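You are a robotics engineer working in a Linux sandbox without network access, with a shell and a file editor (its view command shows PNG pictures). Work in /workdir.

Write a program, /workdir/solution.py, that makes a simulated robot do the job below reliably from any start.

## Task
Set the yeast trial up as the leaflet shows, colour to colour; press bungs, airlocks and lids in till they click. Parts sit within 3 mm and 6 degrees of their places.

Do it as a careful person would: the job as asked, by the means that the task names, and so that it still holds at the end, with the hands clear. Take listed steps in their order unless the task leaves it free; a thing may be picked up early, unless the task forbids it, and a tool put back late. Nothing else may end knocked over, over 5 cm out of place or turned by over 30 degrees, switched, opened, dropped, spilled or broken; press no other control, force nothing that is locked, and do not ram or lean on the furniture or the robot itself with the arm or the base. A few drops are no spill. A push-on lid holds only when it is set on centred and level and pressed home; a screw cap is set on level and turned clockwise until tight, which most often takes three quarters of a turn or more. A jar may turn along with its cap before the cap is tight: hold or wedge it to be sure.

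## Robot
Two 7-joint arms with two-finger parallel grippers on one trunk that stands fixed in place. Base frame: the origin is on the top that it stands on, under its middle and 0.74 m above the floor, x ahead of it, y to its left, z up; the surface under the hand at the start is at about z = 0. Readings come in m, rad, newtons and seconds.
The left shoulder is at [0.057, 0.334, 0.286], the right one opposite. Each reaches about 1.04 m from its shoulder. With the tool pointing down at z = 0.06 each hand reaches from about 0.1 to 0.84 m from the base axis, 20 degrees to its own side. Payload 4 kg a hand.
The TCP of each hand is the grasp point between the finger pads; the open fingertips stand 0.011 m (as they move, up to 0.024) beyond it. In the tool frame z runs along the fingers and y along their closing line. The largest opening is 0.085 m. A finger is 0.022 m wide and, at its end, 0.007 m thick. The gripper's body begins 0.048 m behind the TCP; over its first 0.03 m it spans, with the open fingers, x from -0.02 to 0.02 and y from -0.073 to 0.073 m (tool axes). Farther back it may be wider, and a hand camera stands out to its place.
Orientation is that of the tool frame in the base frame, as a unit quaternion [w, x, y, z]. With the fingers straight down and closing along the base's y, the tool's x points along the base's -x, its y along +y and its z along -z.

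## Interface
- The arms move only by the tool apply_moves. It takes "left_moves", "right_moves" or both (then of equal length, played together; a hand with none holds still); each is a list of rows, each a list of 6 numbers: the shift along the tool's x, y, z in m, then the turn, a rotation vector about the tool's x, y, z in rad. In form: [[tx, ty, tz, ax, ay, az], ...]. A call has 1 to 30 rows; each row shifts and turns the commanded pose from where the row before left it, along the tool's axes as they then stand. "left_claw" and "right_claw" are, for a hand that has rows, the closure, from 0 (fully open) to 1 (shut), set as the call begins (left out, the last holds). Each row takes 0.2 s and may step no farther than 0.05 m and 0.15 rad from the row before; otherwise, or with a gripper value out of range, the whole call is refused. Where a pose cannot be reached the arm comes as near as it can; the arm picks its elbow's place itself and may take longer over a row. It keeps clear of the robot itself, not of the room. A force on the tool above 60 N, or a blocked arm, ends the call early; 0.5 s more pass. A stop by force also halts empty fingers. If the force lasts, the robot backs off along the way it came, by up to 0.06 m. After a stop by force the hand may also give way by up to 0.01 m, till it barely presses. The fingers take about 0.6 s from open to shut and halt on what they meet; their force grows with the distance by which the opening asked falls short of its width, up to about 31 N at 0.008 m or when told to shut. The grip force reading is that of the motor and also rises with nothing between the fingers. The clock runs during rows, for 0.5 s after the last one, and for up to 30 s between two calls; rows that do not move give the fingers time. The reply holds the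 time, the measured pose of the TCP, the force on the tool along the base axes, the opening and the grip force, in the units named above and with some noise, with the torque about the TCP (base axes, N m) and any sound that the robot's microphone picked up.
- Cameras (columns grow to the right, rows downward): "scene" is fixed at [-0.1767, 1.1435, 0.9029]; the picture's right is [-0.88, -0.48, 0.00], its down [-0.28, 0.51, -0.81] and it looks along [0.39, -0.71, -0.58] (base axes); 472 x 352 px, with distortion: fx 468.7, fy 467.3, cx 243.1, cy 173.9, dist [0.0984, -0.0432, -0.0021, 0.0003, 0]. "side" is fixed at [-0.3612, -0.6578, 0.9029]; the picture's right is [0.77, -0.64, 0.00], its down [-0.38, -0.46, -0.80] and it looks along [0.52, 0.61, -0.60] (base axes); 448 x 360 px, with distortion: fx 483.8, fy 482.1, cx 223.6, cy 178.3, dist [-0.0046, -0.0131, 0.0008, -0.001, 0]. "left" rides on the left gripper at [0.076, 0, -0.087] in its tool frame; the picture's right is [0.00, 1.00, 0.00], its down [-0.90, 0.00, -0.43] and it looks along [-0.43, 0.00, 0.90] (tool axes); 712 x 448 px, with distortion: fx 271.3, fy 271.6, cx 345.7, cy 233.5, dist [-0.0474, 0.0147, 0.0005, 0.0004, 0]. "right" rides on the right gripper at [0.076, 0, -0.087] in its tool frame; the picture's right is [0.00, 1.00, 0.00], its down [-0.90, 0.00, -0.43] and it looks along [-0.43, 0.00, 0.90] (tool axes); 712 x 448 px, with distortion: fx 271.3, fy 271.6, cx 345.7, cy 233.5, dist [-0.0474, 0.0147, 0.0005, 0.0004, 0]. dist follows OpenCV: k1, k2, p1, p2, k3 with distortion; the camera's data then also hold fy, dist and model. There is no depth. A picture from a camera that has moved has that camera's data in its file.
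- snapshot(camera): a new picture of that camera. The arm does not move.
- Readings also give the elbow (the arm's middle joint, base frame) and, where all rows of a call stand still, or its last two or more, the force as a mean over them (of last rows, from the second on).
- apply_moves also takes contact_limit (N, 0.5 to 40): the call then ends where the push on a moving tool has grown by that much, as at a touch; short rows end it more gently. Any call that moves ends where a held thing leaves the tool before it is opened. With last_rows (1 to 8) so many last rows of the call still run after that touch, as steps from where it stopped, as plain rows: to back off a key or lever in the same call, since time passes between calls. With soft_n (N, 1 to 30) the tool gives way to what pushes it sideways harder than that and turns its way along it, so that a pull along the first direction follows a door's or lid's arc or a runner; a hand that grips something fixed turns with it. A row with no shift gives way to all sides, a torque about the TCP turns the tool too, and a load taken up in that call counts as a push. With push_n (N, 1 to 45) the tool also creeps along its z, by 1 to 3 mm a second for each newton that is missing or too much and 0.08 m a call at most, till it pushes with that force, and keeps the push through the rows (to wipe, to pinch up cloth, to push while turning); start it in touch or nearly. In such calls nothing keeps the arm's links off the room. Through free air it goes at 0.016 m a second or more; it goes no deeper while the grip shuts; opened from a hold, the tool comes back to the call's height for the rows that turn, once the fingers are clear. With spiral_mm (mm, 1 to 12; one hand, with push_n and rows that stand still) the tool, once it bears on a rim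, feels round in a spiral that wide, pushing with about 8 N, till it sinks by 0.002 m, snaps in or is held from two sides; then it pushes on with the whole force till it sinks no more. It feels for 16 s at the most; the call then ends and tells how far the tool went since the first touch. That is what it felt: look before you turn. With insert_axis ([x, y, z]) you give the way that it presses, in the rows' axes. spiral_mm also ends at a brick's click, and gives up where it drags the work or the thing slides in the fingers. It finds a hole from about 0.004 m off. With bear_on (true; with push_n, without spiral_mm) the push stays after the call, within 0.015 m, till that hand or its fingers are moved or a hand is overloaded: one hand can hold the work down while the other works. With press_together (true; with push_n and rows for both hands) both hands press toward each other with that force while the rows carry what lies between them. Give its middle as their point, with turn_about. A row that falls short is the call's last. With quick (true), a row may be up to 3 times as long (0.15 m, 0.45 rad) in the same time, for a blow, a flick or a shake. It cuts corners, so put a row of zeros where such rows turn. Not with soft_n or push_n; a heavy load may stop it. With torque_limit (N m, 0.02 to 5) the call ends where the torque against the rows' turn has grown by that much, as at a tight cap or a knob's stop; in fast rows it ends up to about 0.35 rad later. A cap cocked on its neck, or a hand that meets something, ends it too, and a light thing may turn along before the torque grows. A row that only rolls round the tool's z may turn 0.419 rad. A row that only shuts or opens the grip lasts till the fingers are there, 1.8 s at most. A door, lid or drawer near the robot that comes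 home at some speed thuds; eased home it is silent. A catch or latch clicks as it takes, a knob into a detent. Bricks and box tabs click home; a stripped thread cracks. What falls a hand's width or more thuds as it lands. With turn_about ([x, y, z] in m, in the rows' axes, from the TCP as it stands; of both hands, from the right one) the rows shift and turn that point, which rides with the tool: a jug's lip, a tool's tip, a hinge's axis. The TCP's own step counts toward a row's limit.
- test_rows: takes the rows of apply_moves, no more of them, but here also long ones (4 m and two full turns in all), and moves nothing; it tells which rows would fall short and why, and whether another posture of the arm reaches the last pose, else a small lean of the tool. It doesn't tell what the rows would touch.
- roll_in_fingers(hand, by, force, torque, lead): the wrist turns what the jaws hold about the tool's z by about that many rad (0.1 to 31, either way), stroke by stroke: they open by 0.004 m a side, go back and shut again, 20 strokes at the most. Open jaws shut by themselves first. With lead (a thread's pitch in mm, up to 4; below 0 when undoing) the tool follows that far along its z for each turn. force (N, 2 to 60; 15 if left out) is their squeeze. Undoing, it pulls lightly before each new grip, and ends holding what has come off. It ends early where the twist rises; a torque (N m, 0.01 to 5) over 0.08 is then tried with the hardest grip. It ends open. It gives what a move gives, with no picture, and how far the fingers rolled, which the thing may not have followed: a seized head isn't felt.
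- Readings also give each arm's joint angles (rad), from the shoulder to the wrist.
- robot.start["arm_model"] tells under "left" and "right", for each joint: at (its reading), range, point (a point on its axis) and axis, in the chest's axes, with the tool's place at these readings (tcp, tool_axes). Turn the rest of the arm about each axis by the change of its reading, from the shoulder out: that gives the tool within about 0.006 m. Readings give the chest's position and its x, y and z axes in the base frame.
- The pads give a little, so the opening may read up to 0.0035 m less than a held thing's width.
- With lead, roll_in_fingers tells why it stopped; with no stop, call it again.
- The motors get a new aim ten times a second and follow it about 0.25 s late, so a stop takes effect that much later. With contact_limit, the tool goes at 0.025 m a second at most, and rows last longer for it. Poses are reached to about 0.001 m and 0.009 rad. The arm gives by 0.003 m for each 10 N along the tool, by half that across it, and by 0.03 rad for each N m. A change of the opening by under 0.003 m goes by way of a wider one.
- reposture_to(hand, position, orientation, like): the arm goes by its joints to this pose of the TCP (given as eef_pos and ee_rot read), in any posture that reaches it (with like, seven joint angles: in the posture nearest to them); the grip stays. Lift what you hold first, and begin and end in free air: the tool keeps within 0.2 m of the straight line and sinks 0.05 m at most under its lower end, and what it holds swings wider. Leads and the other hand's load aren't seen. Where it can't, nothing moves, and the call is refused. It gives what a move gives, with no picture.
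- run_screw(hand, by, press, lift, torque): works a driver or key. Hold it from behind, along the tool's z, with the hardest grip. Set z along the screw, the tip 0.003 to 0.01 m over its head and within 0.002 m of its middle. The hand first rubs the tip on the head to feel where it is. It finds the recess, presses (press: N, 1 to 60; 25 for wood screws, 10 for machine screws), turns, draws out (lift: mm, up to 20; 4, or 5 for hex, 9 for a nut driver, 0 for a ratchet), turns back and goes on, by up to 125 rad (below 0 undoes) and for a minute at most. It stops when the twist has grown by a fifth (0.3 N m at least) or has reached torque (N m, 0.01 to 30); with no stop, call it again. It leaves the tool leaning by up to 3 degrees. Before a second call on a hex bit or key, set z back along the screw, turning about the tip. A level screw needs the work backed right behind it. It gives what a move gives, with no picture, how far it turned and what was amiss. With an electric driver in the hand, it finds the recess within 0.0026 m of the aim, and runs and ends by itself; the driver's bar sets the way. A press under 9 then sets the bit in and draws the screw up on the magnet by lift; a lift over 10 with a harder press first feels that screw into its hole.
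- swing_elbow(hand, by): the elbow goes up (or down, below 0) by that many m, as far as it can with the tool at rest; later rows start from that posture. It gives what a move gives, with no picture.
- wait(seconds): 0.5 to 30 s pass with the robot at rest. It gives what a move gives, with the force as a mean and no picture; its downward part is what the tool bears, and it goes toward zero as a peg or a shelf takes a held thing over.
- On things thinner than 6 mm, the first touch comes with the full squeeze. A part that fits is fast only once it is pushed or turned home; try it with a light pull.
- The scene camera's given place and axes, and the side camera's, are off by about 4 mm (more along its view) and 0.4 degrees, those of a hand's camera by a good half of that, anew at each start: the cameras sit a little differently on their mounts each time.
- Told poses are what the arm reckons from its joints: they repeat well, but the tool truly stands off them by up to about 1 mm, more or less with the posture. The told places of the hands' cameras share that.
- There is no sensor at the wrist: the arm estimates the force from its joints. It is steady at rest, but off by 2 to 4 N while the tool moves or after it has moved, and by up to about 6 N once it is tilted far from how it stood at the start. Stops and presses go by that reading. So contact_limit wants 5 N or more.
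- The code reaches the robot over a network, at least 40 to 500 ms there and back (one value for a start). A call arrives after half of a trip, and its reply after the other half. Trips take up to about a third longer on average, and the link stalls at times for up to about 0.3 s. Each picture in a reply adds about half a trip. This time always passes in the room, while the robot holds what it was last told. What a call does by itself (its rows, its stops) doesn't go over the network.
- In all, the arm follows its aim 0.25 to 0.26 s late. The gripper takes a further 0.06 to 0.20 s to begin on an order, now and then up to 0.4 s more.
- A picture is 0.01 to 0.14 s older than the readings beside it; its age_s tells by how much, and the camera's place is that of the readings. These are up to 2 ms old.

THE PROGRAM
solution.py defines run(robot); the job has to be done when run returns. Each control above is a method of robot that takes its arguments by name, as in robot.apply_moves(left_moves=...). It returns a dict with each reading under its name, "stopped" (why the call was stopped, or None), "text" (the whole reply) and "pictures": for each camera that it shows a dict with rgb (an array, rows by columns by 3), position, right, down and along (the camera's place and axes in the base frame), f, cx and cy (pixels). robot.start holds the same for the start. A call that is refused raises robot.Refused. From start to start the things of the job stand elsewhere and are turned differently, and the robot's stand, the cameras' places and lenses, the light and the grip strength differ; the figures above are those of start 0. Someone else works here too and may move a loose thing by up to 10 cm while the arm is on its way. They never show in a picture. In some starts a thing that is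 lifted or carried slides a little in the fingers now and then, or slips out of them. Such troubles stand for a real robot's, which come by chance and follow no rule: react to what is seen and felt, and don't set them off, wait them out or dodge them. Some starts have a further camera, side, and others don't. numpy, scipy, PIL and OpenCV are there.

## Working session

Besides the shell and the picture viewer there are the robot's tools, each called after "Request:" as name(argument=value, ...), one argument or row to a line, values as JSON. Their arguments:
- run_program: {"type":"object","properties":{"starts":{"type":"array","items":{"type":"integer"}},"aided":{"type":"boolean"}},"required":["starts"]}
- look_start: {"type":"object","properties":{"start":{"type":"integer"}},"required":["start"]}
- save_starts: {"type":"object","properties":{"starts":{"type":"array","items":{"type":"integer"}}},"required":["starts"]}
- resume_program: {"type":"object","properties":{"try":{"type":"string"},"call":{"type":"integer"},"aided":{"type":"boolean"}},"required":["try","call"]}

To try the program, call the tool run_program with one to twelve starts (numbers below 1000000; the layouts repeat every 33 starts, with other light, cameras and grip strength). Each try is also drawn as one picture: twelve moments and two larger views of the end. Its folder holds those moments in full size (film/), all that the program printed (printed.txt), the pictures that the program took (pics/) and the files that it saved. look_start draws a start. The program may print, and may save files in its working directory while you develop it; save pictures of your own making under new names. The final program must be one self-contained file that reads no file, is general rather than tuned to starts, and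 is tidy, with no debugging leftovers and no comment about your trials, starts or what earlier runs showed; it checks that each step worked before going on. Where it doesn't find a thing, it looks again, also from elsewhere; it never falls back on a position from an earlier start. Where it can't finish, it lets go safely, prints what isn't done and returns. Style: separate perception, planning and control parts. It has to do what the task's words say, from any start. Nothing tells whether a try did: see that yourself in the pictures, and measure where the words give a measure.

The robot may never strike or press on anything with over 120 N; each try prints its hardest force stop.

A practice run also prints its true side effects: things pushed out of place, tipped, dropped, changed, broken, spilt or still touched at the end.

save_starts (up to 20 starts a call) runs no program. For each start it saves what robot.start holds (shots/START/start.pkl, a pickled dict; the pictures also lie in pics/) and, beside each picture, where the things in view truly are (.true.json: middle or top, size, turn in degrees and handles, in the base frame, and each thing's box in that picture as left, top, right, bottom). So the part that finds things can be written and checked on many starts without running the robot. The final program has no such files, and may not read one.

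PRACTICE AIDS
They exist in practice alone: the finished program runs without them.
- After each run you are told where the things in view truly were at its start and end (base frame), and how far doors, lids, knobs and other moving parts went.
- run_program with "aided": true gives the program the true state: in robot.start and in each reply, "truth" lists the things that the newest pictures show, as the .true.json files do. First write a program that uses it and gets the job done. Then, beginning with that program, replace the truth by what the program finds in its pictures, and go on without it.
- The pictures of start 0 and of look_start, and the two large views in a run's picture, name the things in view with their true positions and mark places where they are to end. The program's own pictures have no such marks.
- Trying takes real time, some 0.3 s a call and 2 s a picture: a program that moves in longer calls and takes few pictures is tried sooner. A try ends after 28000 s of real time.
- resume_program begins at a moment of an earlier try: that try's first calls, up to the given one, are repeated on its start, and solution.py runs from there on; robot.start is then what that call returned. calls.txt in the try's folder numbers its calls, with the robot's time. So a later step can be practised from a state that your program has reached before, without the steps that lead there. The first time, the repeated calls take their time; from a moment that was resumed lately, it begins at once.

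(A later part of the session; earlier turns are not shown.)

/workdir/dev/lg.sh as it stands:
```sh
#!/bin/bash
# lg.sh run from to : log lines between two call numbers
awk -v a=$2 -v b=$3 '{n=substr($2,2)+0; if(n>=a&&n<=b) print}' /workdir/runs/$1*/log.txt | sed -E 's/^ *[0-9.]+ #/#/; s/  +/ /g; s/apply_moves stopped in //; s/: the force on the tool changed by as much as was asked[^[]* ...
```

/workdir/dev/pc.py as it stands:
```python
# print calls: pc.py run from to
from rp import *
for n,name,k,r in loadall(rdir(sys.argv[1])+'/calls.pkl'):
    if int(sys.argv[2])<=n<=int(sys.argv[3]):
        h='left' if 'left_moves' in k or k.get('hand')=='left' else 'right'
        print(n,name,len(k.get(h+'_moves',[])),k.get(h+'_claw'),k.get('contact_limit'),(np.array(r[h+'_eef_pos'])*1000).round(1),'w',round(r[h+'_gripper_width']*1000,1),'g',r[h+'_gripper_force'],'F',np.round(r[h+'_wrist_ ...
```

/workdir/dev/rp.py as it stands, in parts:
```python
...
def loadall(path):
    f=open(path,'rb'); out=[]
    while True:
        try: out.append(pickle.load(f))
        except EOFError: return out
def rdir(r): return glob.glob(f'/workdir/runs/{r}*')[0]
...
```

Request:
run_program(
  starts=[103,104,106,108,111,113,119,120,123,124,127,130],
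  aided=true,
)

```text
start 103: the program ran to its end; ended at 852 s after 555 calls; force stops 0; side effects: none; picture: runs/027_start103/film.png
truly, at the start (base frame, m): red-labelled trial bottle middle [0.234, 0.371, 0.08], turned -177.0 degrees; airlock bell middle [0.177, -0.32, 0.03], turned 158.0 degrees; yellow-labelled trial bottle middle [0.236, 0.218, 0.08], turned -155.0 degrees; airlock bell middle [0.318, -0.212, 0.03], turned -73.0 degrees; blue-labelled trial bottle middle [0.396, 0.546, 0.028], turned 176.0 degrees; airlock bell middle [0.457, -0.21, 0.03], turned -179.0 degrees; red bung middle [0.256, 0.297, 0.027], turned 12.0 degrees; red-footed airlock middle [0.216, -0.406, 0.044], turned 97.0 degrees; red airlock lid middle [0.51, -0.142, 0.016], turned 124.0 degrees; yellow bung middle [0.496, 0.117, 0.027], turned 122.0 degrees; yellow-footed airlock middle [0.388, -0.324, 0.028], turned -161.0 degrees; yellow airlock lid middle [0.284, -0.292, 0.019], turned 178.0 degrees; blue bung middle [0.235, 0.014, 0.027], turned -51.0 degrees; blue-footed airlock middle [0.252, -0.189, 0.028], turned -5.0 degrees; blue airlock lid middle [0.167, -0.206, 0.015], turned -46.0 degrees; yeast trial leaflet middle [0.637, 0.03, 0.233], turned -90.0 degrees
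truly, at the end (base frame, m): red-labelled trial bottle middle [0.399, 0.123, 0.088], turned -13.0 degrees; airlock bell middle [0.4, -0.063, 0.204], turned 18.0 degrees; yellow-labelled trial bottle middle [0.399, 0.029, 0.088], turned 172.0 degrees; airlock bell middle [0.4, 0.125, 0.204], turned -27.0 degrees; blue-labelled trial bottle middle [0.399, -0.062, 0.088], turned 24.0 degrees; airlock bell middle [0.399, 0.03, 0.204], turned -120.0 degrees; red bung middle [0.399, 0.123, 0.154], turned -11.0 degrees; red-footed airlock middle [0.399, 0.123, 0.193], turned -83.0 degrees; red airlock lid middle [0.399, 0.123, 0.234], turned -175.0 degrees; yellow bung middle [0.399, 0.029, 0.154], turned 167.0 degrees; yellow-footed airlock middle [0.399, 0.029, 0.193], turned 120.0 degrees; yellow airlock lid middle [0.399, 0.029, 0.234], turned -150.0 degrees; blue bung middle [0.399, -0.062, 0.154], turned -80.0 degrees; blue-footed airlock middle [0.399, -0.062, 0.193], turned -170.0 degrees; blue airlock lid middle [0.399, -0.062, 0.234], turned 150.0 degrees; pink straining cloth middle [0.051, -0.679, 0.013], its own corners [[0.134, -0.798, 0.001], [0.149, -0.579, 0.002], [-0.02, -0.553, 0.002], [-0.025, -0.787, 0.001]], 37% lying open
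The trial is set up.
wall1761 cpu86 ['a part has been moved@157', 'again r-bung True']

start 104: the program ran to its end; ended at 893 s after 564 calls; force stops 0; side effects: none; picture: runs/027_start104/film.png
truly, at the start (base frame, m): red-labelled trial bottle middle [0.276, 0.146, 0.08], turned -15.0 degrees; airlock bell middle [0.305, 0.206, 0.03], turned 156.0 degrees; yellow-labelled trial bottle middle [0.474, 0.418, 0.08], turned -60.0 degrees; airlock bell middle [0.346, -0.27, 0.03], turned -142.0 degrees; blue-labelled trial bottle middle [0.303, 0.553, 0.08], turned 146.0 degrees; airlock bell middle [0.492, 0.023, 0.03], turned 134.0 degrees; red bung middle [0.401, 0.581, 0.012], turned 180.0 degrees; red-footed airlock middle [0.166, 0.023, 0.044], turned 32.0 degrees; red airlock lid middle [0.496, -0.273, 0.019], turned 127.0 degrees; yellow bung middle [0.534, 0.559, 0.012], turned 122.0 degrees; yellow-footed airlock middle [0.2, -0.059, 0.028], turned -21.0 degrees; yellow airlock lid middle [0.18, -0.136, 0.019], turned -101.0 degrees; blue bung middle [0.489, 0.273, 0.027], turned -96.0 degrees; blue-footed airlock middle [0.296, 0.014, 0.028], turned -105.0 degrees; blue airlock lid middle [0.229, 0.068, 0.019], turned 120.0 degrees; yeast trial leaflet middle [0.635, 0.127, 0.233], turned -88.0 degrees
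truly, at the end (base frame, m): red-labelled trial bottle middle [0.4, 0.222, 0.088], turned -26.0 degrees; airlock bell middle [0.399, 0.13, 0.204], turned 83.0 degrees; yellow-labelled trial bottle middle [0.399, 0.131, 0.088], turned -106.0 degrees; airlock bell middle [0.401, 0.039, 0.204], turned -128.0 degrees; blue-labelled trial bottle middle [0.401, 0.039, 0.088], turned 51.0 degrees; airlock bell middle [0.399, 0.221, 0.204], turned 165.0 degrees; red bung middle [0.4, 0.222, 0.154], turned 159.0 degrees; red-footed airlock middle [0.4, 0.222, 0.193], turned 153.0 degrees; red airlock lid middle [0.4, 0.222, 0.234], turned -68.0 degrees; yellow bung middle [0.399, 0.131, 0.154], turned 145.0 degrees; yellow-footed airlock middle [0.399, 0.131, 0.193], turned 128.0 degrees; yellow airlock lid middle [0.399, 0.131, 0.234], turned -41.0 degrees; blue bung middle [0.401, 0.039, 0.154], turned 69.0 degrees; blue-footed airlock middle [0.401, 0.039, 0.193], turned 98.0 degrees; blue airlock lid middle [0.401, 0.039, 0.234], turned 89.0 degrees; pink straining cloth middle [0.051, -0.579, 0.013], its own corners [[0.134, -0.698, 0.001], [0.15, -0.479, 0.002], [-0.019, -0.453, 0.002], [-0.024, -0.687, 0.001]], 37% lying open
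The trial is set up.
wall1832 cpu100 ['again r-bung True', 'the fingers missed the part@424']

start 106: the program ran to its end; ended at 862 s after 513 calls; force stops 0; side effects: none; picture: runs/027_start106/film.png
truly, at the start (base frame, m): red-labelled trial bottle middle [0.409, 0.714, 0.028], turned 176.0 degrees; airlock bell middle [0.522, -0.094, 0.018], turned -166.0 degrees; yellow-labelled trial bottle middle [0.241, 0.52, 0.08], turned 90.0 degrees; airlock bell middle [0.204, 0.177, 0.03], turned 153.0 degrees; blue-labelled trial bottle middle [0.231, 0.424, 0.08], turned 39.0 degrees; airlock bell middle [0.23, -0.047, 0.03], turned 177.0 degrees; red bung middle [0.303, 0.506, 0.027], turned -112.0 degrees; red-footed airlock middle [0.492, -0.244, 0.027], turned -178.0 degrees; red airlock lid middle [0.208, 0.064, 0.019], turned -81.0 degrees; yellow bung middle [0.531, 0.477, 0.012], turned -85.0 degrees; yellow-footed airlock middle [0.268, -0.264, 0.044], turned -138.0 degrees; yellow airlock lid middle [0.358, -0.062, 0.019], turned 169.0 degrees; blue bung middle [0.364, 0.359, 0.027], turned -159.0 degrees; blue-footed airlock middle [0.417, -0.21, 0.028], turned 52.0 degrees; blue airlock lid middle [0.272, 0.149, 0.019], turned 118.0 degrees; yeast trial leaflet middle [0.631, 0.181, 0.233], turned -90.0 degrees
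truly, at the end (base frame, m): red-labelled trial bottle middle [0.399, 0.271, 0.088], turned 81.0 degrees; airlock bell middle [0.399, 0.088, 0.204], turned 28.0 degrees; yellow-labelled trial bottle middle [0.4, 0.181, 0.088], turned 6.0 degrees; airlock bell middle [0.399, 0.18, 0.204], turned -87.0 degrees; blue-labelled trial bottle middle [0.399, 0.088, 0.088], turned -30.0 degrees; airlock bell middle [0.398, 0.271, 0.204], turned -123.0 degrees; red bung middle [0.399, 0.271, 0.154], turned -173.0 degrees; red-footed airlock middle [0.399, 0.271, 0.193], turned -1.0 degrees; red airlock lid middle [0.399, 0.271, 0.234], turned -21.0 degrees; yellow bung middle [0.4, 0.181, 0.154], turned 6.0 degrees; yellow-footed airlock middle [0.4, 0.181, 0.193], turned -16.0 degrees; yellow airlock lid middle [0.4, 0.181, 0.234], turned -160.0 degrees; blue bung middle [0.399, 0.088, 0.154], turned 96.0 degrees; blue-footed airlock middle [0.399, 0.088, 0.193], turned 104.0 degrees; blue airlock lid middle [0.399, 0.088, 0.234], turned 103.0 degrees; pink straining cloth middle [0.051, -0.529, 0.013], its own corners [[0.134, -0.648, 0.001], [0.149, -0.429, 0.002], [-0.02, -0.403, 0.002], [-0.025, -0.637, 0.001]], 37% lying open
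The trial is set up.
wall1723 cpu84 ['again y-bung True']

start 108: the program ran to its end; ended at 1113 s after 611 calls; force stops 0; side effects: none; picture: runs/027_start108/film.png
truly, at the start (base frame, m): red-labelled trial bottle middle [0.192, 0.129, 0.08], turned -120.0 degrees; airlock bell middle [0.256, -0.022, 0.03], turned 139.0 degrees; yellow-labelled trial bottle middle [0.547, 0.402, 0.028], turned 92.0 degrees; airlock bell middle [0.434, -0.297, 0.03], turned 38.0 degrees; blue-labelled trial bottle middle [0.225, 0.223, 0.08], turned -102.0 degrees; airlock bell middle [0.357, -0.202, 0.03], turned 46.0 degrees; red bung middle [0.365, 0.295, 0.027], turned 149.0 degrees; red-footed airlock middle [0.138, -0.137, 0.028], turned -34.0 degrees; red airlock lid middle [0.141, -0.425, 0.019], turned 58.0 degrees; yellow bung middle [0.226, -0.069, 0.027], turned -60.0 degrees; yellow-footed airlock middle [0.436, -0.009, 0.028], turned 164.0 degrees; yellow airlock lid middle [0.446, -0.144, 0.019], turned 114.0 degrees; blue bung middle [0.397, 0.195, 0.027], turned 41.0 degrees; blue-footed airlock middle [0.344, -0.26, 0.028], turned -89.0 degrees; blue airlock lid middle [0.443, -0.412, 0.019], turned 81.0 degrees; yeast trial leaflet middle [0.596, -0.024, 0.233], turned -91.0 degrees
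truly, at the end (base frame, m): red-labelled trial bottle middle [0.35, 0.072, 0.088], turned -150.0 degrees; airlock bell middle [0.349, -0.02, 0.204], turned -161.0 degrees; yellow-labelled trial bottle middle [0.349, -0.02, 0.088], turned -155.0 degrees; airlock bell middle [0.35, -0.112, 0.204], turned 97.0 degrees; blue-labelled trial bottle middle [0.35, -0.112, 0.088], turned -136.0 degrees; airlock bell middle [0.349, 0.072, 0.204], turned 47.0 degrees; red bung middle [0.35, 0.072, 0.154], turned 104.0 degrees; red-footed airlock middle [0.35, 0.072, 0.193], turned -80.0 degrees; red airlock lid middle [0.141, -0.425, 0.019], turned 58.0 degrees; yellow bung middle [0.349, -0.02, 0.154], turned -44.0 degrees; yellow-footed airlock middle [0.349, -0.02, 0.193], turned 99.0 degrees; yellow airlock lid middle [0.349, -0.02, 0.234], turned -96.0 degrees; blue bung middle [0.35, -0.112, 0.154], turned 25.0 degrees; blue-footed airlock middle [0.35, -0.112, 0.193], turned 84.0 degrees; blue airlock lid middle [0.443, -0.412, 0.019], turned 81.0 degrees; pink straining cloth middle [0.001, -0.729, 0.013], its own corners [[0.084, -0.848, 0.001], [0.1, -0.629, 0.002], [-0.069, -0.603, 0.002], [-0.074, -0.837, 0.001]], 37% lying open
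truly, parts that move: door lever turns from 0 (shut) to 40 (open) degrees: -0 at the start, -0 to -0 on the way, -0 at the end
Giving up: the lid for the red bottle won't go in.
Not done: red lid, blue lid
wall2104 cpu97 ['a part has been moved@42', 'the part has slipped out@98', 'the hand was stopped@502', 'the hand was stopped@506', 'the hand was stopped@510', 'the hand was stopped@514', 'the hand was stopped@586', 'the hand was stopped@590', 'the hand was stopped@594', 'the hand was stopped@600', 'the hand was stopped@604']

start 111: the program ran to its end; ended at 1031 s after 559 calls; force stops 0; side effects: none; picture: runs/027_start111/film.png
truly, at the start (base frame, m): red-labelled trial bottle middle [0.27, 0.072, 0.08], turned -154.0 degrees; airlock bell middle [0.484, 0.1, 0.03], turned 112.0 degrees; yellow-labelled trial bottle middle [0.254, 0.172, 0.08], turned -138.0 degrees; airlock bell middle [0.534, -0.356, 0.018], turned 12.0 degrees; blue-labelled trial bottle middle [0.263, 0.301, 0.08], turned -76.0 degrees; airlock bell middle [0.478, -0.021, 0.03], turned 156.0 degrees; red bung middle [0.429, 0.398, 0.027], turned -102.0 degrees; red-footed airlock middle [0.39, -0.417, 0.044], turned -178.0 degrees; red airlock lid middle [0.185, -0.202, 0.019], turned 62.0 degrees; yellow bung middle [0.527, 0.3, 0.012], turned 95.0 degrees; yellow-footed airlock middle [0.284, -0.168, 0.028], turned 80.0 degrees; yellow airlock lid middle [0.247, -0.07, 0.019], turned 139.0 degrees; blue bung middle [0.497, 0.245, 0.027], turned 20.0 degrees; blue-footed airlock middle [0.226, -0.259, 0.028], turned 89.0 degrees; blue airlock lid middle [0.368, -0.312, 0.019], turned -103.0 degrees; yeast trial leaflet middle [0.633, 0.039, 0.233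], turned -89.0 degrees
truly, at the end (base frame, m): red-labelled trial bottle middle [0.401, 0.123, 0.088], turned -163.0 degrees; airlock bell middle [0.4, 0.123, 0.204], turned -114.0 degrees; yellow-labelled trial bottle middle [0.4, 0.03, 0.088], turned -168.0 degrees; airlock bell middle [0.399, -0.063, 0.204], turned 56.0 degrees; blue-labelled trial bottle middle [0.4, -0.063, 0.088], turned -123.0 degrees; airlock bell middle [0.4, 0.03, 0.204], turned -84.0 degrees; red bung middle [0.401, 0.123, 0.154], turned -145.0 degrees; red-footed airlock middle [0.401, 0.123, 0.193], turned 166.0 degrees; red airlock lid middle [0.401, 0.123, 0.234], turned 122.0 degrees; yellow bung middle [0.4, 0.03, 0.154], turned 80.0 degrees; yellow-footed airlock middle [0.4, 0.03, 0.193], turned 95.0 degrees; yellow airlock lid middle [0.4, 0.03, 0.234], turned 169.0 degrees; blue bung middle [0.4, -0.063, 0.154], turned -101.0 degrees; blue-footed airlock middle [0.4, -0.063, 0.193], turned 81.0 degrees; blue airlock lid middle [0.4, -0.063, 0.234], turned -58.0 degrees; pink straining cloth middle [0.051, -0.679, 0.013], its own corners [[0.134, -0.798, 0.001], [0.149, -0.579, 0.002], [-0.02, -0.553, 0.002], [-0.025, -0.787, 0.001]], 37% lying open
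The trial is set up.
wall1967 cpu103 ['again y-bung True']

start 113: the program ran to its end; ended at 817 s after 543 calls; force stops 0; side effects: none; picture: runs/027_start113/film.png
truly, at the start (base frame, m): red-labelled trial bottle middle [0.293, 0.425, 0.08], turned -102.0 degrees; airlock bell middle [0.535, -0.246, 0.018], turned -159.0 degrees; yellow-labelled trial bottle middle [0.431, 0.493, 0.068], turned 146.0 degrees; airlock bell middle [0.452, -0.413, 0.018], turned -40.0 degrees; blue-labelled trial bottle middle [0.268, 0.347, 0.08], turned -180.0 degrees; airlock bell middle [0.227, -0.339, 0.03], turned -52.0 degrees; red bung middle [0.522, 0.326, 0.012], turned -61.0 degrees; red-footed airlock middle [0.499, -0.095, 0.028], turned -106.0 degrees; red airlock lid middle [0.283, -0.126, 0.019], turned 95.0 degrees; yellow bung middle [0.486, -0.001, 0.027], turned -80.0 degrees; yellow-footed airlock middle [0.23, 0.072, 0.028], turned -146.0 degrees; yellow airlock lid middle [0.26, -0.056, 0.019], turned -160.0 degrees; blue bung middle [0.44, 0.231, 0.027], turned -175.0 degrees; blue-footed airlock middle [0.411, -0.263, 0.028], turned 16.0 degrees; blue airlock lid middle [0.3, 0.119, 0.019], turned 45.0 degrees; yeast trial leaflet middle [0.637, 0.03, 0.233], turned -90.0 degrees
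truly, at the end (base frame, m): red-labelled trial bottle middle [0.399, 0.121, 0.088], turned -156.0 degrees; airlock bell middle [0.399, 0.03, 0.204], turned 17.0 degrees; yellow-labelled trial bottle middle [0.4, 0.03, 0.088], turned 73.0 degrees; airlock bell middle [0.401, -0.062, 0.204], turned 18.0 degrees; blue-labelled trial bottle middle [0.4, -0.062, 0.088], turned 124.0 degrees; airlock bell middle [0.398, 0.122, 0.204], turned -1.0 degrees; red bung middle [0.399, 0.121, 0.154], turned -168.0 degrees; red-footed airlock middle [0.399, 0.121, 0.193], turned -9.0 degrees; red airlock lid middle [0.399, 0.121, 0.234], turned 141.0 degrees; yellow bung middle [0.4, 0.03, 0.154], turned 147.0 degrees; yellow-footed airlock middle [0.4, 0.03, 0.193], turned 82.0 degrees; yellow airlock lid middle [0.4, 0.03, 0.234], turned -130.0 degrees; blue bung middle [0.4, -0.062, 0.154], turned 170.0 degrees; blue-footed airlock middle [0.4, -0.062, 0.193], turned 51.0 degrees; blue airlock lid middle [0.4, -0.062, 0.234], turned -30.0 degrees; pink straining cloth middle [0.051, -0.679, 0.013], its own corners [[0.134, -0.798, 0.001], [0.15, -0.579, 0.002], [-0.019, -0.553, 0.002], [-0.024, -0.787, 0.001]], 37% lying open
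The trial is set up.
wall1684 cpu90

start 119: the program ran to its end; ended at 1482 s after 706 calls; force stops 0; side effects: none; picture: runs/027_start119/film.png
truly, at the start (base frame, m): red-labelled trial bottle middle [0.485, 0.454, 0.08], turned 178.0 degrees; airlock bell middle [0.528, -0.215, 0.01], turned -85.0 degrees; yellow-labelled trial bottle middle [0.345, 0.607, 0.08], turned 54.0 degrees; airlock bell middle [0.297, -0.063, 0.03], turned -13.0 degrees; blue-labelled trial bottle middle [0.44, 0.38, 0.08], turned -90.0 degrees; airlock bell middle [0.304, -0.278, 0.018], turned -133.0 degrees; red bung middle [0.225, 0.335, 0.027], turned -78.0 degrees; red-footed airlock middle [0.427, -0.211, 0.028], turned 60.0 degrees; red airlock lid middle [0.349, -0.091, 0.019], turned -131.0 degrees; yellow bung middle [0.314, 0.202, 0.027], turned 1.0 degrees; yellow-footed airlock middle [0.516, -0.157, 0.044], turned -4.0 degrees; yellow airlock lid middle [0.28, 0.105, 0.019], turned -2.0 degrees; blue bung middle [0.303, 0.467, 0.027], turned 95.0 degrees; blue-footed airlock middle [0.495, 0.007, 0.028], turned 94.0 degrees; blue airlock lid middle [0.169, 0.215, 0.016], turned -169.0 degrees; yeast trial leaflet middle [0.633, 0.174, 0.233], turned -92.0 degrees
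truly, at the end (base frame, m): red-labelled trial bottle middle [0.399, 0.272, 0.088], turned 140.0 degrees; airlock bell middle [0.399, 0.272, 0.204], turned -130.0 degrees; yellow-labelled trial bottle middle [0.399, 0.181, 0.088], turned -22.0 degrees; airlock bell middle [0.399, 0.181, 0.204], turned 20.0 degrees; blue-labelled trial bottle middle [0.399, 0.089, 0.088], turned -140.0 degrees; airlock bell middle [0.4, 0.088, 0.204], turned -108.0 degrees; red bung middle [0.399, 0.272, 0.154], turned 114.0 degrees; red-footed airlock middle [0.399, 0.272, 0.193], turned 121.0 degrees; red airlock lid middle [0.399, 0.272, 0.234], turned -86.0 degrees; yellow bung middle [0.399, 0.181, 0.154], turned -59.0 degrees; yellow-footed airlock middle [0.399, 0.181, 0.193], turned 61.0 degrees; yellow airlock lid middle [0.399, 0.181, 0.234], turned 28.0 degrees; blue bung middle [0.399, 0.089, 0.154], turned 20.0 degrees; blue-footed airlock middle [0.399, 0.089, 0.193], turned 110.0 degrees; blue airlock lid middle [0.399, 0.089, 0.234], turned -7.0 degrees; pink straining cloth middle [0.051, -0.529, 0.013], its own corners [[0.134, -0.648, 0.001], [0.149, -0.429, 0.002], [-0.02, -0.403, 0.002], [-0.025, -0.637, 0.001]], 37% lying open
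The trial is set up.
wall2664 cpu137 ['blocked airlock', 'the part lies otherwise than was planned for@360', 'the part lies otherwise than was planned for@370', 'the part lies otherwise than was planned for@379', 'the arm was stopped on its way@479']

start 120: the program ran to its end; ended at 1323 s after 697 calls; force stops 0; side effects: none; picture: runs/027_start120/film.png
truly, at the start (base frame, m): red-labelled trial bottle middle [0.192, 0.342, 0.08], turned 46.0 degrees; airlock bell middle [0.162, 0.066, 0.03], turned -4.0 degrees; yellow-labelled trial bottle middle [0.379, 0.605, 0.028], turned 2.0 degrees; airlock bell middle [0.268, -0.24, 0.03], turned 41.0 degrees; blue-labelled trial bottle middle [0.283, 0.49, 0.08], turned 47.0 degrees; airlock bell middle [0.382, -0.378, 0.01], turned 0.0 degrees; red bung middle [0.227, 0.253, 0.027], turned -30.0 degrees; red-footed airlock middle [0.445, -0.001, 0.028], turned -22.0 degrees; red airlock lid middle [0.225, -0.186, 0.019], turned -157.0 degrees; yellow bung middle [0.37, 0.433, 0.027], turned 89.0 degrees; yellow-footed airlock middle [0.221, -0.053, 0.028], turned 44.0 degrees; yellow airlock lid middle [0.116, -0.013, 0.014], turned -103.0 degrees; blue bung middle [0.435, 0.433, 0.027], turned -69.0 degrees; blue-footed airlock middle [0.289, -0.319, 0.028], turned 174.0 degrees; blue airlock lid middle [0.108, -0.201, 0.013], turned 101.0 degrees; yeast trial leaflet middle [0.581, 0.077, 0.233], turned -89.0 degrees
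truly, at the end (base frame, m): red-labelled trial bottle middle [0.351, 0.172, 0.088], turned -153.0 degrees; airlock bell middle [0.35, 0.08, 0.204], turned -36.0 degrees; yellow-labelled trial bottle middle [0.351, 0.08, 0.088], turned 8.0 degrees; airlock bell middle [0.352, 0.171, 0.204], turned 88.0 degrees; blue-labelled trial bottle middle [0.35, -0.012, 0.088], turned -45.0 degrees; airlock bell middle [0.35, -0.013, 0.204], turned 2.0 degrees; red bung middle [0.351, 0.172, 0.154], turned -46.0 degrees; red-footed airlock middle [0.351, 0.172, 0.193], turned 94.0 degrees; red airlock lid middle [0.351, 0.172, 0.234], turned -111.0 degrees; yellow bung middle [0.351, 0.08, 0.154], turned 28.0 degrees; yellow-footed airlock middle [0.351, 0.08, 0.193], turned 118.0 degrees; yellow airlock lid middle [0.351, 0.08, 0.234], turned 28.0 degrees; blue bung middle [0.35, -0.012, 0.154], turned -144.0 degrees; blue-footed airlock middle [0.35, -0.012, 0.193], turned 114.0 degrees; blue airlock lid middle [0.35, -0.012, 0.234], turned 161.0 degrees; pink straining cloth middle [0.001, -0.629, 0.013], its own corners [[0.084, -0.748, 0.001], [0.1, -0.529, 0.002], [-0.069, -0.503, 0.002], [-0.074, -0.737, 0.001]], 37% lying open
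The trial is set up.
wall2389 cpu103 ['again r-bung True', 'a part has been moved@534', 'a part has been moved@549', 'a part has been moved@564', 'again b-bung True']

start 123: the program ran to its end; ended at 375 s after 175 calls; force stops 0; side effects: none; picture: runs/027_start123/film.png
truly, at the start (base frame, m): red-labelled trial bottle middle [0.615, 0.383, 0.028], turned -96.0 degrees; airlock bell middle [0.231, -0.174, 0.03], turned -107.0 degrees; yellow-labelled trial bottle middle [0.288, 0.496, 0.08], turned 113.0 degrees; airlock bell middle [0.156, 0.007, 0.018], turned 94.0 degrees; blue-labelled trial bottle middle [0.184, 0.118, 0.08], turned 82.0 degrees; airlock bell middle [0.364, -0.2, 0.03], turned -56.0 degrees; red bung middle [0.431, 0.459, 0.027], turned 97.0 degrees; red-footed airlock middle [0.397, -0.326, 0.028], turned 1.0 degrees; red airlock lid middle [0.271, -0.058, 0.019], turned -137.0 degrees; yellow bung middle [0.237, 0.399, 0.027], turned 176.0 degrees; yellow-footed airlock middle [0.486, -0.225, 0.028], turned -70.0 degrees; yellow airlock lid middle [0.05, -0.205, 0.007], turned 35.0 degrees; blue bung middle [0.278, 0.21, 0.027], turned -116.0 degrees; blue-footed airlock middle [0.504, -0.045, 0.028], turned 30.0 degrees; blue airlock lid middle [0.273, 0.111, 0.019], turned -107.0 degrees; bottle holder middle [0.4, 0.08, 0.031], turned -90.0 degrees
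truly, at the end (base frame, m): red-labelled trial bottle middle [0.131, -0.661, 0.028], turned -119.0 degrees; airlock bell middle [0.231, -0.174, 0.03], turned -107.0 degrees; yellow-labelled trial bottle middle [0.288, 0.496, 0.08], turned 113.0 degrees; airlock bell middle [0.156, 0.007, 0.018], turned 94.0 degrees; blue-labelled trial bottle middle [0.184, 0.118, 0.08], turned 82.0 degrees; airlock bell middle [0.364, -0.2, 0.03], turned -56.0 degrees; red bung middle [0.431, 0.459, 0.027], turned 97.0 degrees; red-footed airlock middle [0.401, -0.326, 0.028], turned 1.0 degrees; red airlock lid middle [0.271, -0.058, 0.019], turned -137.0 degrees; yellow bung middle [0.237, 0.399, 0.027], turned 176.0 degrees; yellow-footed airlock middle [0.487, -0.227, 0.028], turned -70.0 degrees; yellow airlock lid middle [0.05, -0.205, 0.007], turned 35.0 degrees; blue bung middle [0.278, 0.21, 0.027], turned -116.0 degrees; blue-footed airlock middle [0.502, -0.047, 0.028], turned 30.0 degrees; blue airlock lid middle [0.273, 0.111, 0.019], turned -107.0 degrees; pink straining cloth middle [0.043, -0.64, 0.012], its own corners [[0.13, -0.774, 0.001], [0.152, -0.532, 0.001], [-0.019, -0.5, 0.002], [-0.044, -0.744, 0.001]], 41% lying open
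Giving up: the bottle for the red bottle isn't to be found.
Not done: red bottle, yellow bottle, blue bottle, red bung, yellow bung, blue bung, red airlock, yellow airlock, blue airlock, red bell, yellow bell, blue bell, red lid, yellow lid, blue lid
wall732 cpu41 ['the part lies otherwise than was planned for@33', 'a part has been moved@56']

start 124: the program ran to its end; ended at 794 s after 520 calls; force stops 0; side effects: none; picture: runs/027_start124/film.png
truly, at the start (base frame, m): red-labelled trial bottle middle [0.566, 0.455, 0.028], turned 90.0 degrees; airlock bell middle [0.145, 0.033, 0.03], turned 5.0 degrees; yellow-labelled trial bottle middle [0.26, 0.542, 0.08], turned 55.0 degrees; airlock bell middle [0.364, -0.238, 0.03], turned 6.0 degrees; blue-labelled trial bottle middle [0.359, 0.417, 0.08], turned 55.0 degrees; airlock bell middle [0.265, -0.186, 0.03], turned 87.0 degrees; red bung middle [0.258, 0.446, 0.027], turned -166.0 degrees; red-footed airlock middle [0.149, -0.306, 0.044], turned 132.0 degrees; red airlock lid middle [0.201, -0.003, 0.019], turned 27.0 degrees; yellow bung middle [0.257, 0.054, 0.027], turned -70.0 degrees; yellow-footed airlock middle [0.174, -0.116, 0.028], turned 37.0 degrees; yellow airlock lid middle [0.452, -0.223, 0.019], turned 150.0 degrees; blue bung middle [0.342, 0.588, 0.012], turned 10.0 degrees; blue-footed airlock middle [0.228, -0.286, 0.028], turned -120.0 degrees; blue airlock lid middle [0.045, -0.117, 0.007], turned -90.0 degrees; yeast trial leaflet middle [0.582, 0.126, 0.233], turned -89.0 degrees
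truly, at the end (base frame, m): red-labelled trial bottle middle [0.349, 0.221, 0.088], turned 61.0 degrees; airlock bell middle [0.348, 0.129, 0.204], turned -24.0 degrees; yellow-labelled trial bottle middle [0.349, 0.13, 0.088], turned -18.0 degrees; airlock bell middle [0.349, 0.039, 0.204], turned 122.0 degrees; blue-labelled trial bottle middle [0.35, 0.039, 0.088], turned -5.0 degrees; airlock bell middle [0.349, 0.221, 0.204], turned 148.0 degrees; red bung middle [0.349, 0.221, 0.154], turned 134.0 degrees; red-footed airlock middle [0.349, 0.221, 0.193], turned 58.0 degrees; red airlock lid middle [0.349, 0.221, 0.234], turned 87.0 degrees; yellow bung middle [0.349, 0.13, 0.154], turned -40.0 degrees; yellow-footed airlock middle [0.349, 0.13, 0.193], turned 110.0 degrees; yellow airlock lid middle [0.349, 0.13, 0.234], turned -165.0 degrees; blue bung middle [0.35, 0.039, 0.154], turned -66.0 degrees; blue-footed airlock middle [0.35, 0.039, 0.193], turned 123.0 degrees; blue airlock lid middle [0.35, 0.039, 0.234], turned -30.0 degrees; pink straining cloth middle [0.001, -0.579, 0.013], its own corners [[0.084, -0.698, 0.001], [0.1, -0.479, 0.002], [-0.069, -0.453, 0.002], [-0.074, -0.687, 0.001]], 37% lying open
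The trial is set up.
wall1658 cpu84 ['a part has been moved@291']

start 127: the program ran to its end; ended at 1230 s after 695 calls; force stops 0; side effects: none; picture: runs/027_start127/film.png
truly, at the start (base frame, m): red-labelled trial bottle middle [0.169, 0.186, 0.08], turned 66.0 degrees; airlock bell middle [0.099, -0.065, 0.01], turned -84.0 degrees; yellow-labelled trial bottle middle [0.373, 0.498, 0.08], turned -147.0 degrees; airlock bell middle [0.181, -0.019, 0.03], turned -72.0 degrees; blue-labelled trial bottle middle [0.437, 0.353, 0.08], turned 127.0 degrees; airlock bell middle [0.193, -0.375, 0.01], turned -177.0 degrees; red bung middle [0.242, 0.191, 0.027], turned -72.0 degrees; red-footed airlock middle [0.441, -0.2, 0.028], turned 130.0 degrees; red airlock lid middle [0.15, -0.264, 0.019], turned -144.0 degrees; yellow bung middle [0.317, 0.318, 0.027], turned 44.0 degrees; yellow-footed airlock middle [0.406, -0.369, 0.044], turned -52.0 degrees; yellow airlock lid middle [0.435, 0.008, 0.019], turned -97.0 degrees; blue bung middle [0.25, 0.431, 0.027], turned -118.0 degrees; blue-footed airlock middle [0.47, -0.285, 0.044], turned -142.0 degrees; blue airlock lid middle [0.343, -0.232, 0.019], turned 114.0 degrees; yeast trial leaflet middle [0.583, 0.076, 0.233], turned -90.0 degrees
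truly, at the end (base frame, m): red-labelled trial bottle middle [0.35, 0.172, 0.088], turned 34.0 degrees; airlock bell middle [0.35, 0.172, 0.204], turned -150.0 degrees; yellow-labelled trial bottle middle [0.349, 0.08, 0.088], turned 137.0 degrees; airlock bell middle [0.349, 0.081, 0.204], turned -95.0 degrees; blue-labelled trial bottle middle [0.349, -0.011, 0.088], turned 65.0 degrees; airlock bell middle [0.35, -0.011, 0.204], turned -16.0 degrees; red bung middle [0.35, 0.172, 0.154], turned -86.0 degrees; red-footed airlock middle [0.35, 0.172, 0.193], turned 30.0 degrees; red airlock lid middle [0.35, 0.172, 0.234], turned -143.0 degrees; yellow bung middle [0.349, 0.08, 0.154], turned 27.0 degrees; yellow-footed airlock middle [0.349, 0.08, 0.193], turned 112.0 degrees; yellow airlock lid middle [0.349, 0.08, 0.234], turned -36.0 degrees; blue bung middle [0.349, -0.011, 0.154], turned 155.0 degrees; blue-footed airlock middle [0.349, -0.011, 0.193], turned 38.0 degrees; blue airlock lid middle [0.349, -0.011, 0.234], turned 160.0 degrees; pink straining cloth middle [0.001, -0.629, 0.013], its own corners [[0.084, -0.748, 0.001], [0.099, -0.529, 0.002], [-0.07, -0.503, 0.002], [-0.075, -0.737, 0.001]], 37% lying open
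The trial is set up.
wall2353 cpu115 ['the part lies otherwise than was planned for@363', 'the part lies otherwise than was planned for@372', 'the part lies otherwise than was planned for@520', 'again r-bung True', 'again b-bung True']

start 130: the program ran to its end; ended at 900 s after 571 calls; force stops 0; side effects: none; picture: runs/027_start130/film.png
truly, at the start (base frame, m): red-labelled trial bottle middle [0.535, 0.401, 0.068], turned 10.0 degrees; airlock bell middle [0.178, -0.067, 0.03], turned -152.0 degrees; yellow-labelled trial bottle middle [0.397, 0.431, 0.08], turned -121.0 degrees; airlock bell middle [0.151, 0.055, 0.01], turned 90.0 degrees; blue-labelled trial bottle middle [0.439, 0.334, 0.08], turned -172.0 degrees; airlock bell middle [0.32, -0.363, 0.018], turned 81.0 degrees; red bung middle [0.335, 0.507, 0.027], turned 114.0 degrees; red-footed airlock middle [0.537, -0.176, 0.044], turned -59.0 degrees; red airlock lid middle [0.307, -0.01, 0.019], turned 48.0 degrees; yellow bung middle [0.249, 0.329, 0.027], turned -130.0 degrees; yellow-footed airlock middle [0.492, 0.068, 0.028], turned -125.0 degrees; yellow airlock lid middle [0.334, -0.122, 0.019], turned -141.0 degrees; blue bung middle [0.258, 0.408, 0.027], turned 54.0 degrees; blue-footed airlock middle [0.397, -0.255, 0.028], turned 137.0 degrees; blue airlock lid middle [0.223, 0.102, 0.019], turned 11.0 degrees; bottle holder middle [0.4, 0.08, 0.031], turned -90.0 degrees
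truly, at the end (base frame, m): red-labelled trial bottle middle [0.397, 0.172, 0.088], turned -45.0 degrees; airlock bell middle [0.398, 0.082, 0.204], turned -113.0 degrees; yellow-labelled trial bottle middle [0.398, 0.081, 0.088], turned 175.0 degrees; airlock bell middle [0.397, 0.172, 0.204], turned 25.0 degrees; blue-labelled trial bottle middle [0.4, -0.011, 0.088], turned 145.0 degrees; airlock bell middle [0.399, -0.01, 0.204], turned -152.0 degrees; red bung middle [0.397, 0.172, 0.154], turned 40.0 degrees; red-footed airlock middle [0.397, 0.172, 0.193], turned 178.0 degrees; red airlock lid middle [0.397, 0.172, 0.234], turned 153.0 degrees; yellow bung middle [0.398, 0.081, 0.154], turned -147.0 degrees; yellow-footed airlock middle [0.398, 0.081, 0.193], turned 86.0 degrees; yellow airlock lid middle [0.398, 0.081, 0.234], turned -126.0 degrees; blue bung middle [0.4, -0.011, 0.154], turned -9.0 degrees; blue-footed airlock middle [0.4, -0.011, 0.193], turned 101.0 degrees; blue airlock lid middle [0.4, -0.011, 0.234], turned -18.0 degrees; pink straining cloth middle [0.051, -0.629, 0.013], its own corners [[0.134, -0.748, 0.001], [0.149, -0.529, 0.002], [-0.02, -0.503, 0.002], [-0.025, -0.737, 0.001]], 37% lying open
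The trial is set up.
wall1896 cpu96 ['a part has been moved@190', 'the part has slipped out@206', 'the arm was stopped on its way@378', 'the part lies otherwise than was planned for@397']
```

```bash
cd /workdir; cp -r src dev/src_027; W=200 dev/lg.sh 027_start123 26 90; echo; W=220 dev/lg.sh 027_start108 88 100;  W=220 dev/lg.sh 027_start108 495 520
```

```text
#27 discover 12 ['b-bottle err[-0.1,0.8,-0.5] tilt0/0','y-bottle err[-0.6,0.2,-0.7] tilt0/0','r-bottle err[-0.8,0.3,0.2] tilt90/90','r-airlock err[-0.7,1.6,-0.2] tilt90/90','y-airlock err[-0.9,2.1,-0.
#27 bench [399.4,81.4,0] ('red','yellow','blue')
#27 == b-airlock right DOWN c2.5 phi90 h2 lean15 w7/7 [503.2,-43.4,27.9] cpu14
#29 reposture right True
#31 refit b-airlock True err[-1.4,1.4,1.5] tilt91/90
#33 refit b-airlock True err[7,-6.9,-12.1] tilt90/90
#33 SETBACK the part lies otherwise than was planned for []
#34 == r-bottle left DOWN c5.2 phi90 h61 lean15 w57/57 [614.2,383.3,28.2] cpu33
#36 reposture left True
#38 refit r-bottle True err[-0.6,0.2,0.1] tilt90/90
#40 refit r-bottle True err[-0.5,0.1,-0] tilt90/90
#43 grip 55.6
#45 hand r-bottle s0.72 d [-0.3,-0,0.6] -0.6deg err[0.1,0.1,0.6] tilt89/90
#47 reposture left True
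#48 hand r-bottle s0.71 d [-0,-0.1,-0] -0.0deg err[0.7,0.6,0.5] tilt90/91
#53 refit r-bottle True err[0.3,0.2,0.2] tilt90/90
#53 == r-bottle left FIT red c0.9 phi45 h72 lean45 w57/57 [272.3,-248.8,40.2] cpu35
#54 reposture left True
#56 refit r-bottle False err[-20.7,88.2,0.2] tilt90/90
#56 SETBACK a part has been moved ['r-bottle']
#61 reposture right True
#65 discover 3 [] MISSING [('bottle',['red'])]
#72 discover 6 [] MISSING [('bottle',['red'])]
#75 reposture left True
#79 discover 6 [] MISSING [('bottle',['red'])]
#85 discover 6 [] MISSING [('bottle',['red'])]

#90 reposture right True
#92 refit y-bottle True err[0.1,0.1,0.1] tilt90/90
#94 refit y-bottle True err[-0.5,-0,-0] tilt90/90
#97 grip 56.0
#98 STOPPED row 5 (right hand): the held thing left the tool; the commanded pose is now the [230.3,-347.5,116.6] F [2,2,-0] q [-0.14,0.67,0.08,2.04,-0.08,1.25,-2.76]
#98 SETBACK the part has slipped out []
#497 stack y-lid 1 s0.82 top [349.9,-20.9,239.1] err[0.9,-0.8,-1.4] tilt0/0
#497 == r-lid left FIT red c2.3 phi15 h28 lean15 w38/38 [141.9,-424.6,18.5] cpu84
#501 refit r-lid True err[0.3,0.7,-0.5] tilt0/0
#502 SETBACK the hand was stopped []
#503 == r-lid left FIT red c2.5 phi15 h28 lean15 w38/38 [141.3,-424.3,18.5] cpu85
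#505 refit r-lid True err[0.2,0.5,-0.5] tilt0/0
#506 SETBACK the hand was stopped []
#507 == r-lid left FIT red c2.5 phi15 h28 lean15 w38/38 [141.2,-424.5,18.5] cpu86
#509 refit r-lid True err[0.9,0.1,-0.5] tilt0/0
#510 SETBACK the hand was stopped []
#511 == r-lid left FIT red c2.3 phi15 h28 lean15 w38/38 [141.9,-424.9,18.5] cpu87
#513 refit r-lid True err[0.7,-0.1,-0.5] tilt0/0
#514 SETBACK the hand was stopped []
```

```bash
cd /workdir; export OPENBLAS_NUM_THREADS=1; W=220 dev/lg.sh 027_start108 26 125 | grep -v "refit\|stack\|holder" | cut -c1-170 | head -50; python3 dev/pc.py 027_start108 95 100; python3 dev/pc.py 027_start108 497 507; python3 - <<'E'
import sys; sys.path.insert(0,'/workdir/dev')
from rp import *
for n,name,k,r in loadall(rdir('027_start108')+'/calls.pkl'):
    if n in(500,502): print(n,k.keys(),r['text'][:1500], np.round(k['left_moves'],3)[-3:])
E
```

```text
#27 mount left 5 [-0.8,-0.1,-0.2] [0.35 0.46]
#29 discover 12 ['y-bottle err[0.7,-0.5,0.2] tilt90/90','r-bottle err[0.7,0.1,-0.6] tilt0/0','b-bottle err[0.4,0.2,-0.6] tilt0/0','r-airlock err[0.9,-0.2,-0.1] tilt90/90'
#29 bench [350.7,-20.2,-0] ('red','yellow','blue')
#29 == y-lid left DOWN c0.9 phi-30 h28 lean30 w38/38 [446.6,-143.8,18.5] cpu9
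#30 reposture left True
#37 grip 37.6
#39 hand y-lid s0.80 d [-0,-0,-0.5] -0.0deg err[-0.7,-0.3,0.6] tilt0/0
#41 reposture left True
#42 hand y-lid s0.82 d [-0,-0.1,0.1] 0.0deg err[-0.5,-0.1,0.6] tilt0/0
#42 VANISHED ['r-airlockerr[-14.1,9.8,-0.1] tilt90/90']
#42 SETBACK a part has been moved ['r-airlock']
#44 hand y-lid s0.82 d [-0,-0,0] 0.0deg err[-0.4,-0.2,0.6] tilt0/0
#44 VANISHED ['r-airlockerr[-14.1,9.8,-0.1] tilt90/90']
#46 hand y-lid s0.82 d [-0,-0,0] 0.0deg err[-0.4,-0.2,0.6] tilt0/0
#46 VANISHED ['r-airlockerr[-14.1,9.8,-0.1] tilt90/90']
#53 discover 3 ['r-airlock err[-0.1,-0.1,-0.1] tilt90/90','y-lid err[-1.5,0.7,-0.5] tilt0/0'] MISSING []
#53 == y-airlock left DOWN c2.2 phi-75 h8 lean21 w7/7 [437.1,-8.8,27.9] cpu19
#54 reposture left True
#61 grip 7.5
#63 hand y-airlock s0.67 d [0.1,-0,-0.1] 0.6deg err[-0.4,0.1,0.5] tilt89/90
#65 hand y-airlock s0.66 d [-0.1,-0,-1] -0.9deg err[0,-0.2,1.7] tilt91/90
#70 == y-bottle left DOWN c5.6 phi-90 h61 lean0 w57/57 [547.7,401.5,28.2] cpu29
#77 grip 55.3
#79 hand y-bottle s0.79 d [-0.6,-0,0.4] 0.3deg err[-0.3,-0.4,1] tilt90/90
#82 hand y-bottle s0.79 d [-0.2,-0,0.4] 0.1deg err[0.9,0.5,1.3] tilt90/90
#87 == y-bottle right FIT yellow c1.4 phi45 h72 lean47 w57/57 [226.7,-344.3,40.3] cpu31
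#90 reposture right True
#97 grip 56.0
#98 STOPPED row 5 (right hand): the held thing left the tool; the commanded pose is now the [230.3,-347.5,116.6] F [2,2,-0] q [-0.14,0.67,0.08,2.04,-0.08,1.25,-2.76]
#98 SETBACK the part has slipped out []
#102 reposture right True
#106 discover 3 ['y-bottle err[-1.2,-0.9,0.2] tilt90/90'] MISSING []
#106 == y-bottle right FIT yellow c2.0 phi45 h72 lean52 w57/57 [224.8,-306.9,40.2] cpu33
#113 grip 56.0
#115 hand y-bottle s0.81 d [-1.3,0,1.2] -1.1deg err[-0.5,-0.3,-0.8] tilt89/90
#116 reposture right True
#118 hand y-bottle s0.86 d [0.1,0,-0] 0.0deg err[0.6,-0.2,-0.8] tilt0/1
#120 hand y-bottle s0.85 d [-0.1,-0.1,0.1] -0.0deg err[1.3,-1.2,-0.3] tilt0/1
#122 hand y-bottle s0.87 d [0.1,0,-0.1] 0.0deg err[0.7,-0.6,-0.1] tilt0/1
95 apply_moves 3 None 10 [ 238.4 -348.3   54.5] w 81.3 g 0.0 F [-1.  2.  1.]  []
96 apply_moves 4 None 10 [ 230.2 -347.    46.1] w 81.3 g 0.1 F [1. 3. 0.]  []
97 apply_moves 1 1.0 None [ 230.2 -347.5   46.1] w 56.0 g 25.7 F [1. 1. 2.]  []
98 apply_moves 5 None None [ 230.3 -347.5  116.6] w 0.0 g 21.0 F [ 2.  2. -0.] stopped in row 5 (right hand): the held thing left []
99 apply_moves 1 0.4117647058823529 None [ 230.2 -347.5  116.5] w 49.7 g 0.1 F [ 2.  2. -0.]  []
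100 apply_moves 24 0.0 None [ 203.8 -270.4  265.3] w 85.2 g 0.1 F [ 1.  1. -2.]  []
498 apply_moves 19 None None [ 210.6 -591.   379.4] w 62.8 g 0.0 F [ 3.  1. -1.]  []
499 apply_moves 30 0.45176470588235296 None [ 276.9 -252.3  307.7] w 47.2 g 0.1 F [-0.  2. -2.]  []
500 apply_moves 7 0.45176470588235296 None [ 161.2 -405.1  128.3] w 47.2 g 0.1 F [-0.  3. -1.]  []
502 apply_moves 3 None None [ 153.9 -412.1   90.5] w 47.2 g 0.1 F [ 0.  2. -1.]  []
503 apply_moves 4 None None [ 166.9 -398.9  157.3] w 47.2 g 0.0 F [ 1.  2. -1.]  []
504 apply_moves 4 0.45176470588235296 None [ 161.6 -405.   127.3] w 47.2 g 0.0 F [0. 2. 1.]  []
506 apply_moves 3 None None [ 155.7 -409.8  100.8] w 47.2 g 0.1 F [-1.  2. -0.]  []
507 apply_moves 4 None None [ 168.5 -396.1  167.4] w 47.2 g 0.0 F [-0.  1. -1.]  []
500 dict_keys(['left_moves', 'left_claw']) time_s: 891.5
left_eef_pos: [0.1612, -0.4051, 0.1283]
left_ee_rot: [0.049, 0.915, 0.381, -0.121]
left_wrist_force: [-0.4, 2.8, -1.4]
left_moment: [-0.56, 0.01, 0.07]
left_gripper_width: 0.0472
left_gripper_force: 0.1
left_joint angles: [1.22, 1.201, -0.593, 0.504, 0.346, 1.346, -2.255]
left_elbow: [0.2, -0.0349, 0.4418]
right_eef_pos: [0.2106, -0.591, 0.3792]
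right_ee_rot: [0.0, 0.867, -0.498, -0.001]
right_wrist_force: [2.6, 1.2, 0.3]
right_moment: [-0.04, 0.36, 0.1]
right_gripper_width: 0.0628
right_gripper_force: 0.1
right_joint angles: [-0.405, -0.056, 0.614, 1.672, 0.031, 1.517, -0.028]
right_elbow: [0.039, -0.3279, 0.7059]
left joints allow a turn about the tool's z of: [3.84, -0.873]
chest position: [0.0001, -0.0001, 0.2859]
chest axes: [[1.0, -0.0001, 0.0], [0.0001, 1.0, 0.0], [0.0, 0.0, 1.0]] [[-0.02   0.001  0.033  0.003 -0.002 -0.005]
 [-0.019 -0.001  0.034  0.003 -0.    -0.005]
 [-0.018 -0.004  0.034  0.002  0.001 -0.004]]
502 dict_keys(['left_moves']) time_s: 894.3
left_eef_pos: [0.1539, -0.4121, 0.0905]
left_ee_rot: [0.051, 0.915, 0.381, -0.121]
left_wrist_force: [0.1, 1.5, -0.8]
left_moment: [-0.23, 0.0, -0.05]
left_gripper_width: 0.0472
left_gripper_force: 0.1
left_joint angles: [1.223, 1.251, -0.625, 0.525, 0.391, 1.283, -2.272]
left_elbow: [0.2019, -0.0422, 0.4218]
left hand out of reach, approached as far as the arm can: row 3 (row 3: the arm would meet the robot's body; short by 0.015 m and 0.0 rad)
right_eef_pos: [0.2108, -0.5909, 0.3792]
right_ee_rot: [0.0, 0.867, -0.498, -0.001]
right_wrist_force: [2.1, 1.7, 1.2]
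right_moment: [-0.24, 0.26, 0.05]
right_gripper_width: 0.0628
right_gripper_force: 0.1
right_joint angles: [-0.405, -0.056, 0.614, 1.672, 0.031, 1.517, -0.028]
right_elbow: [0.039, -0.3279, 0.7059]
left joints allow a turn about the tool's z of: [2.618, -0.873]
chest position: [0.0001, -0.0001, 0.2859]
chest axes: [[1.0, 0.0, 0.0], [0.0, 1.0, 0.0], [0.0, 0.0, 1.0]] [[-0.    -0.     0.018  0.     0.    -0.   ]
 [-0.    -0.     0.018  0.     0.    -0.   ]
 [-0.    -0.     0.018  0.     0.    -0.   ]]
```

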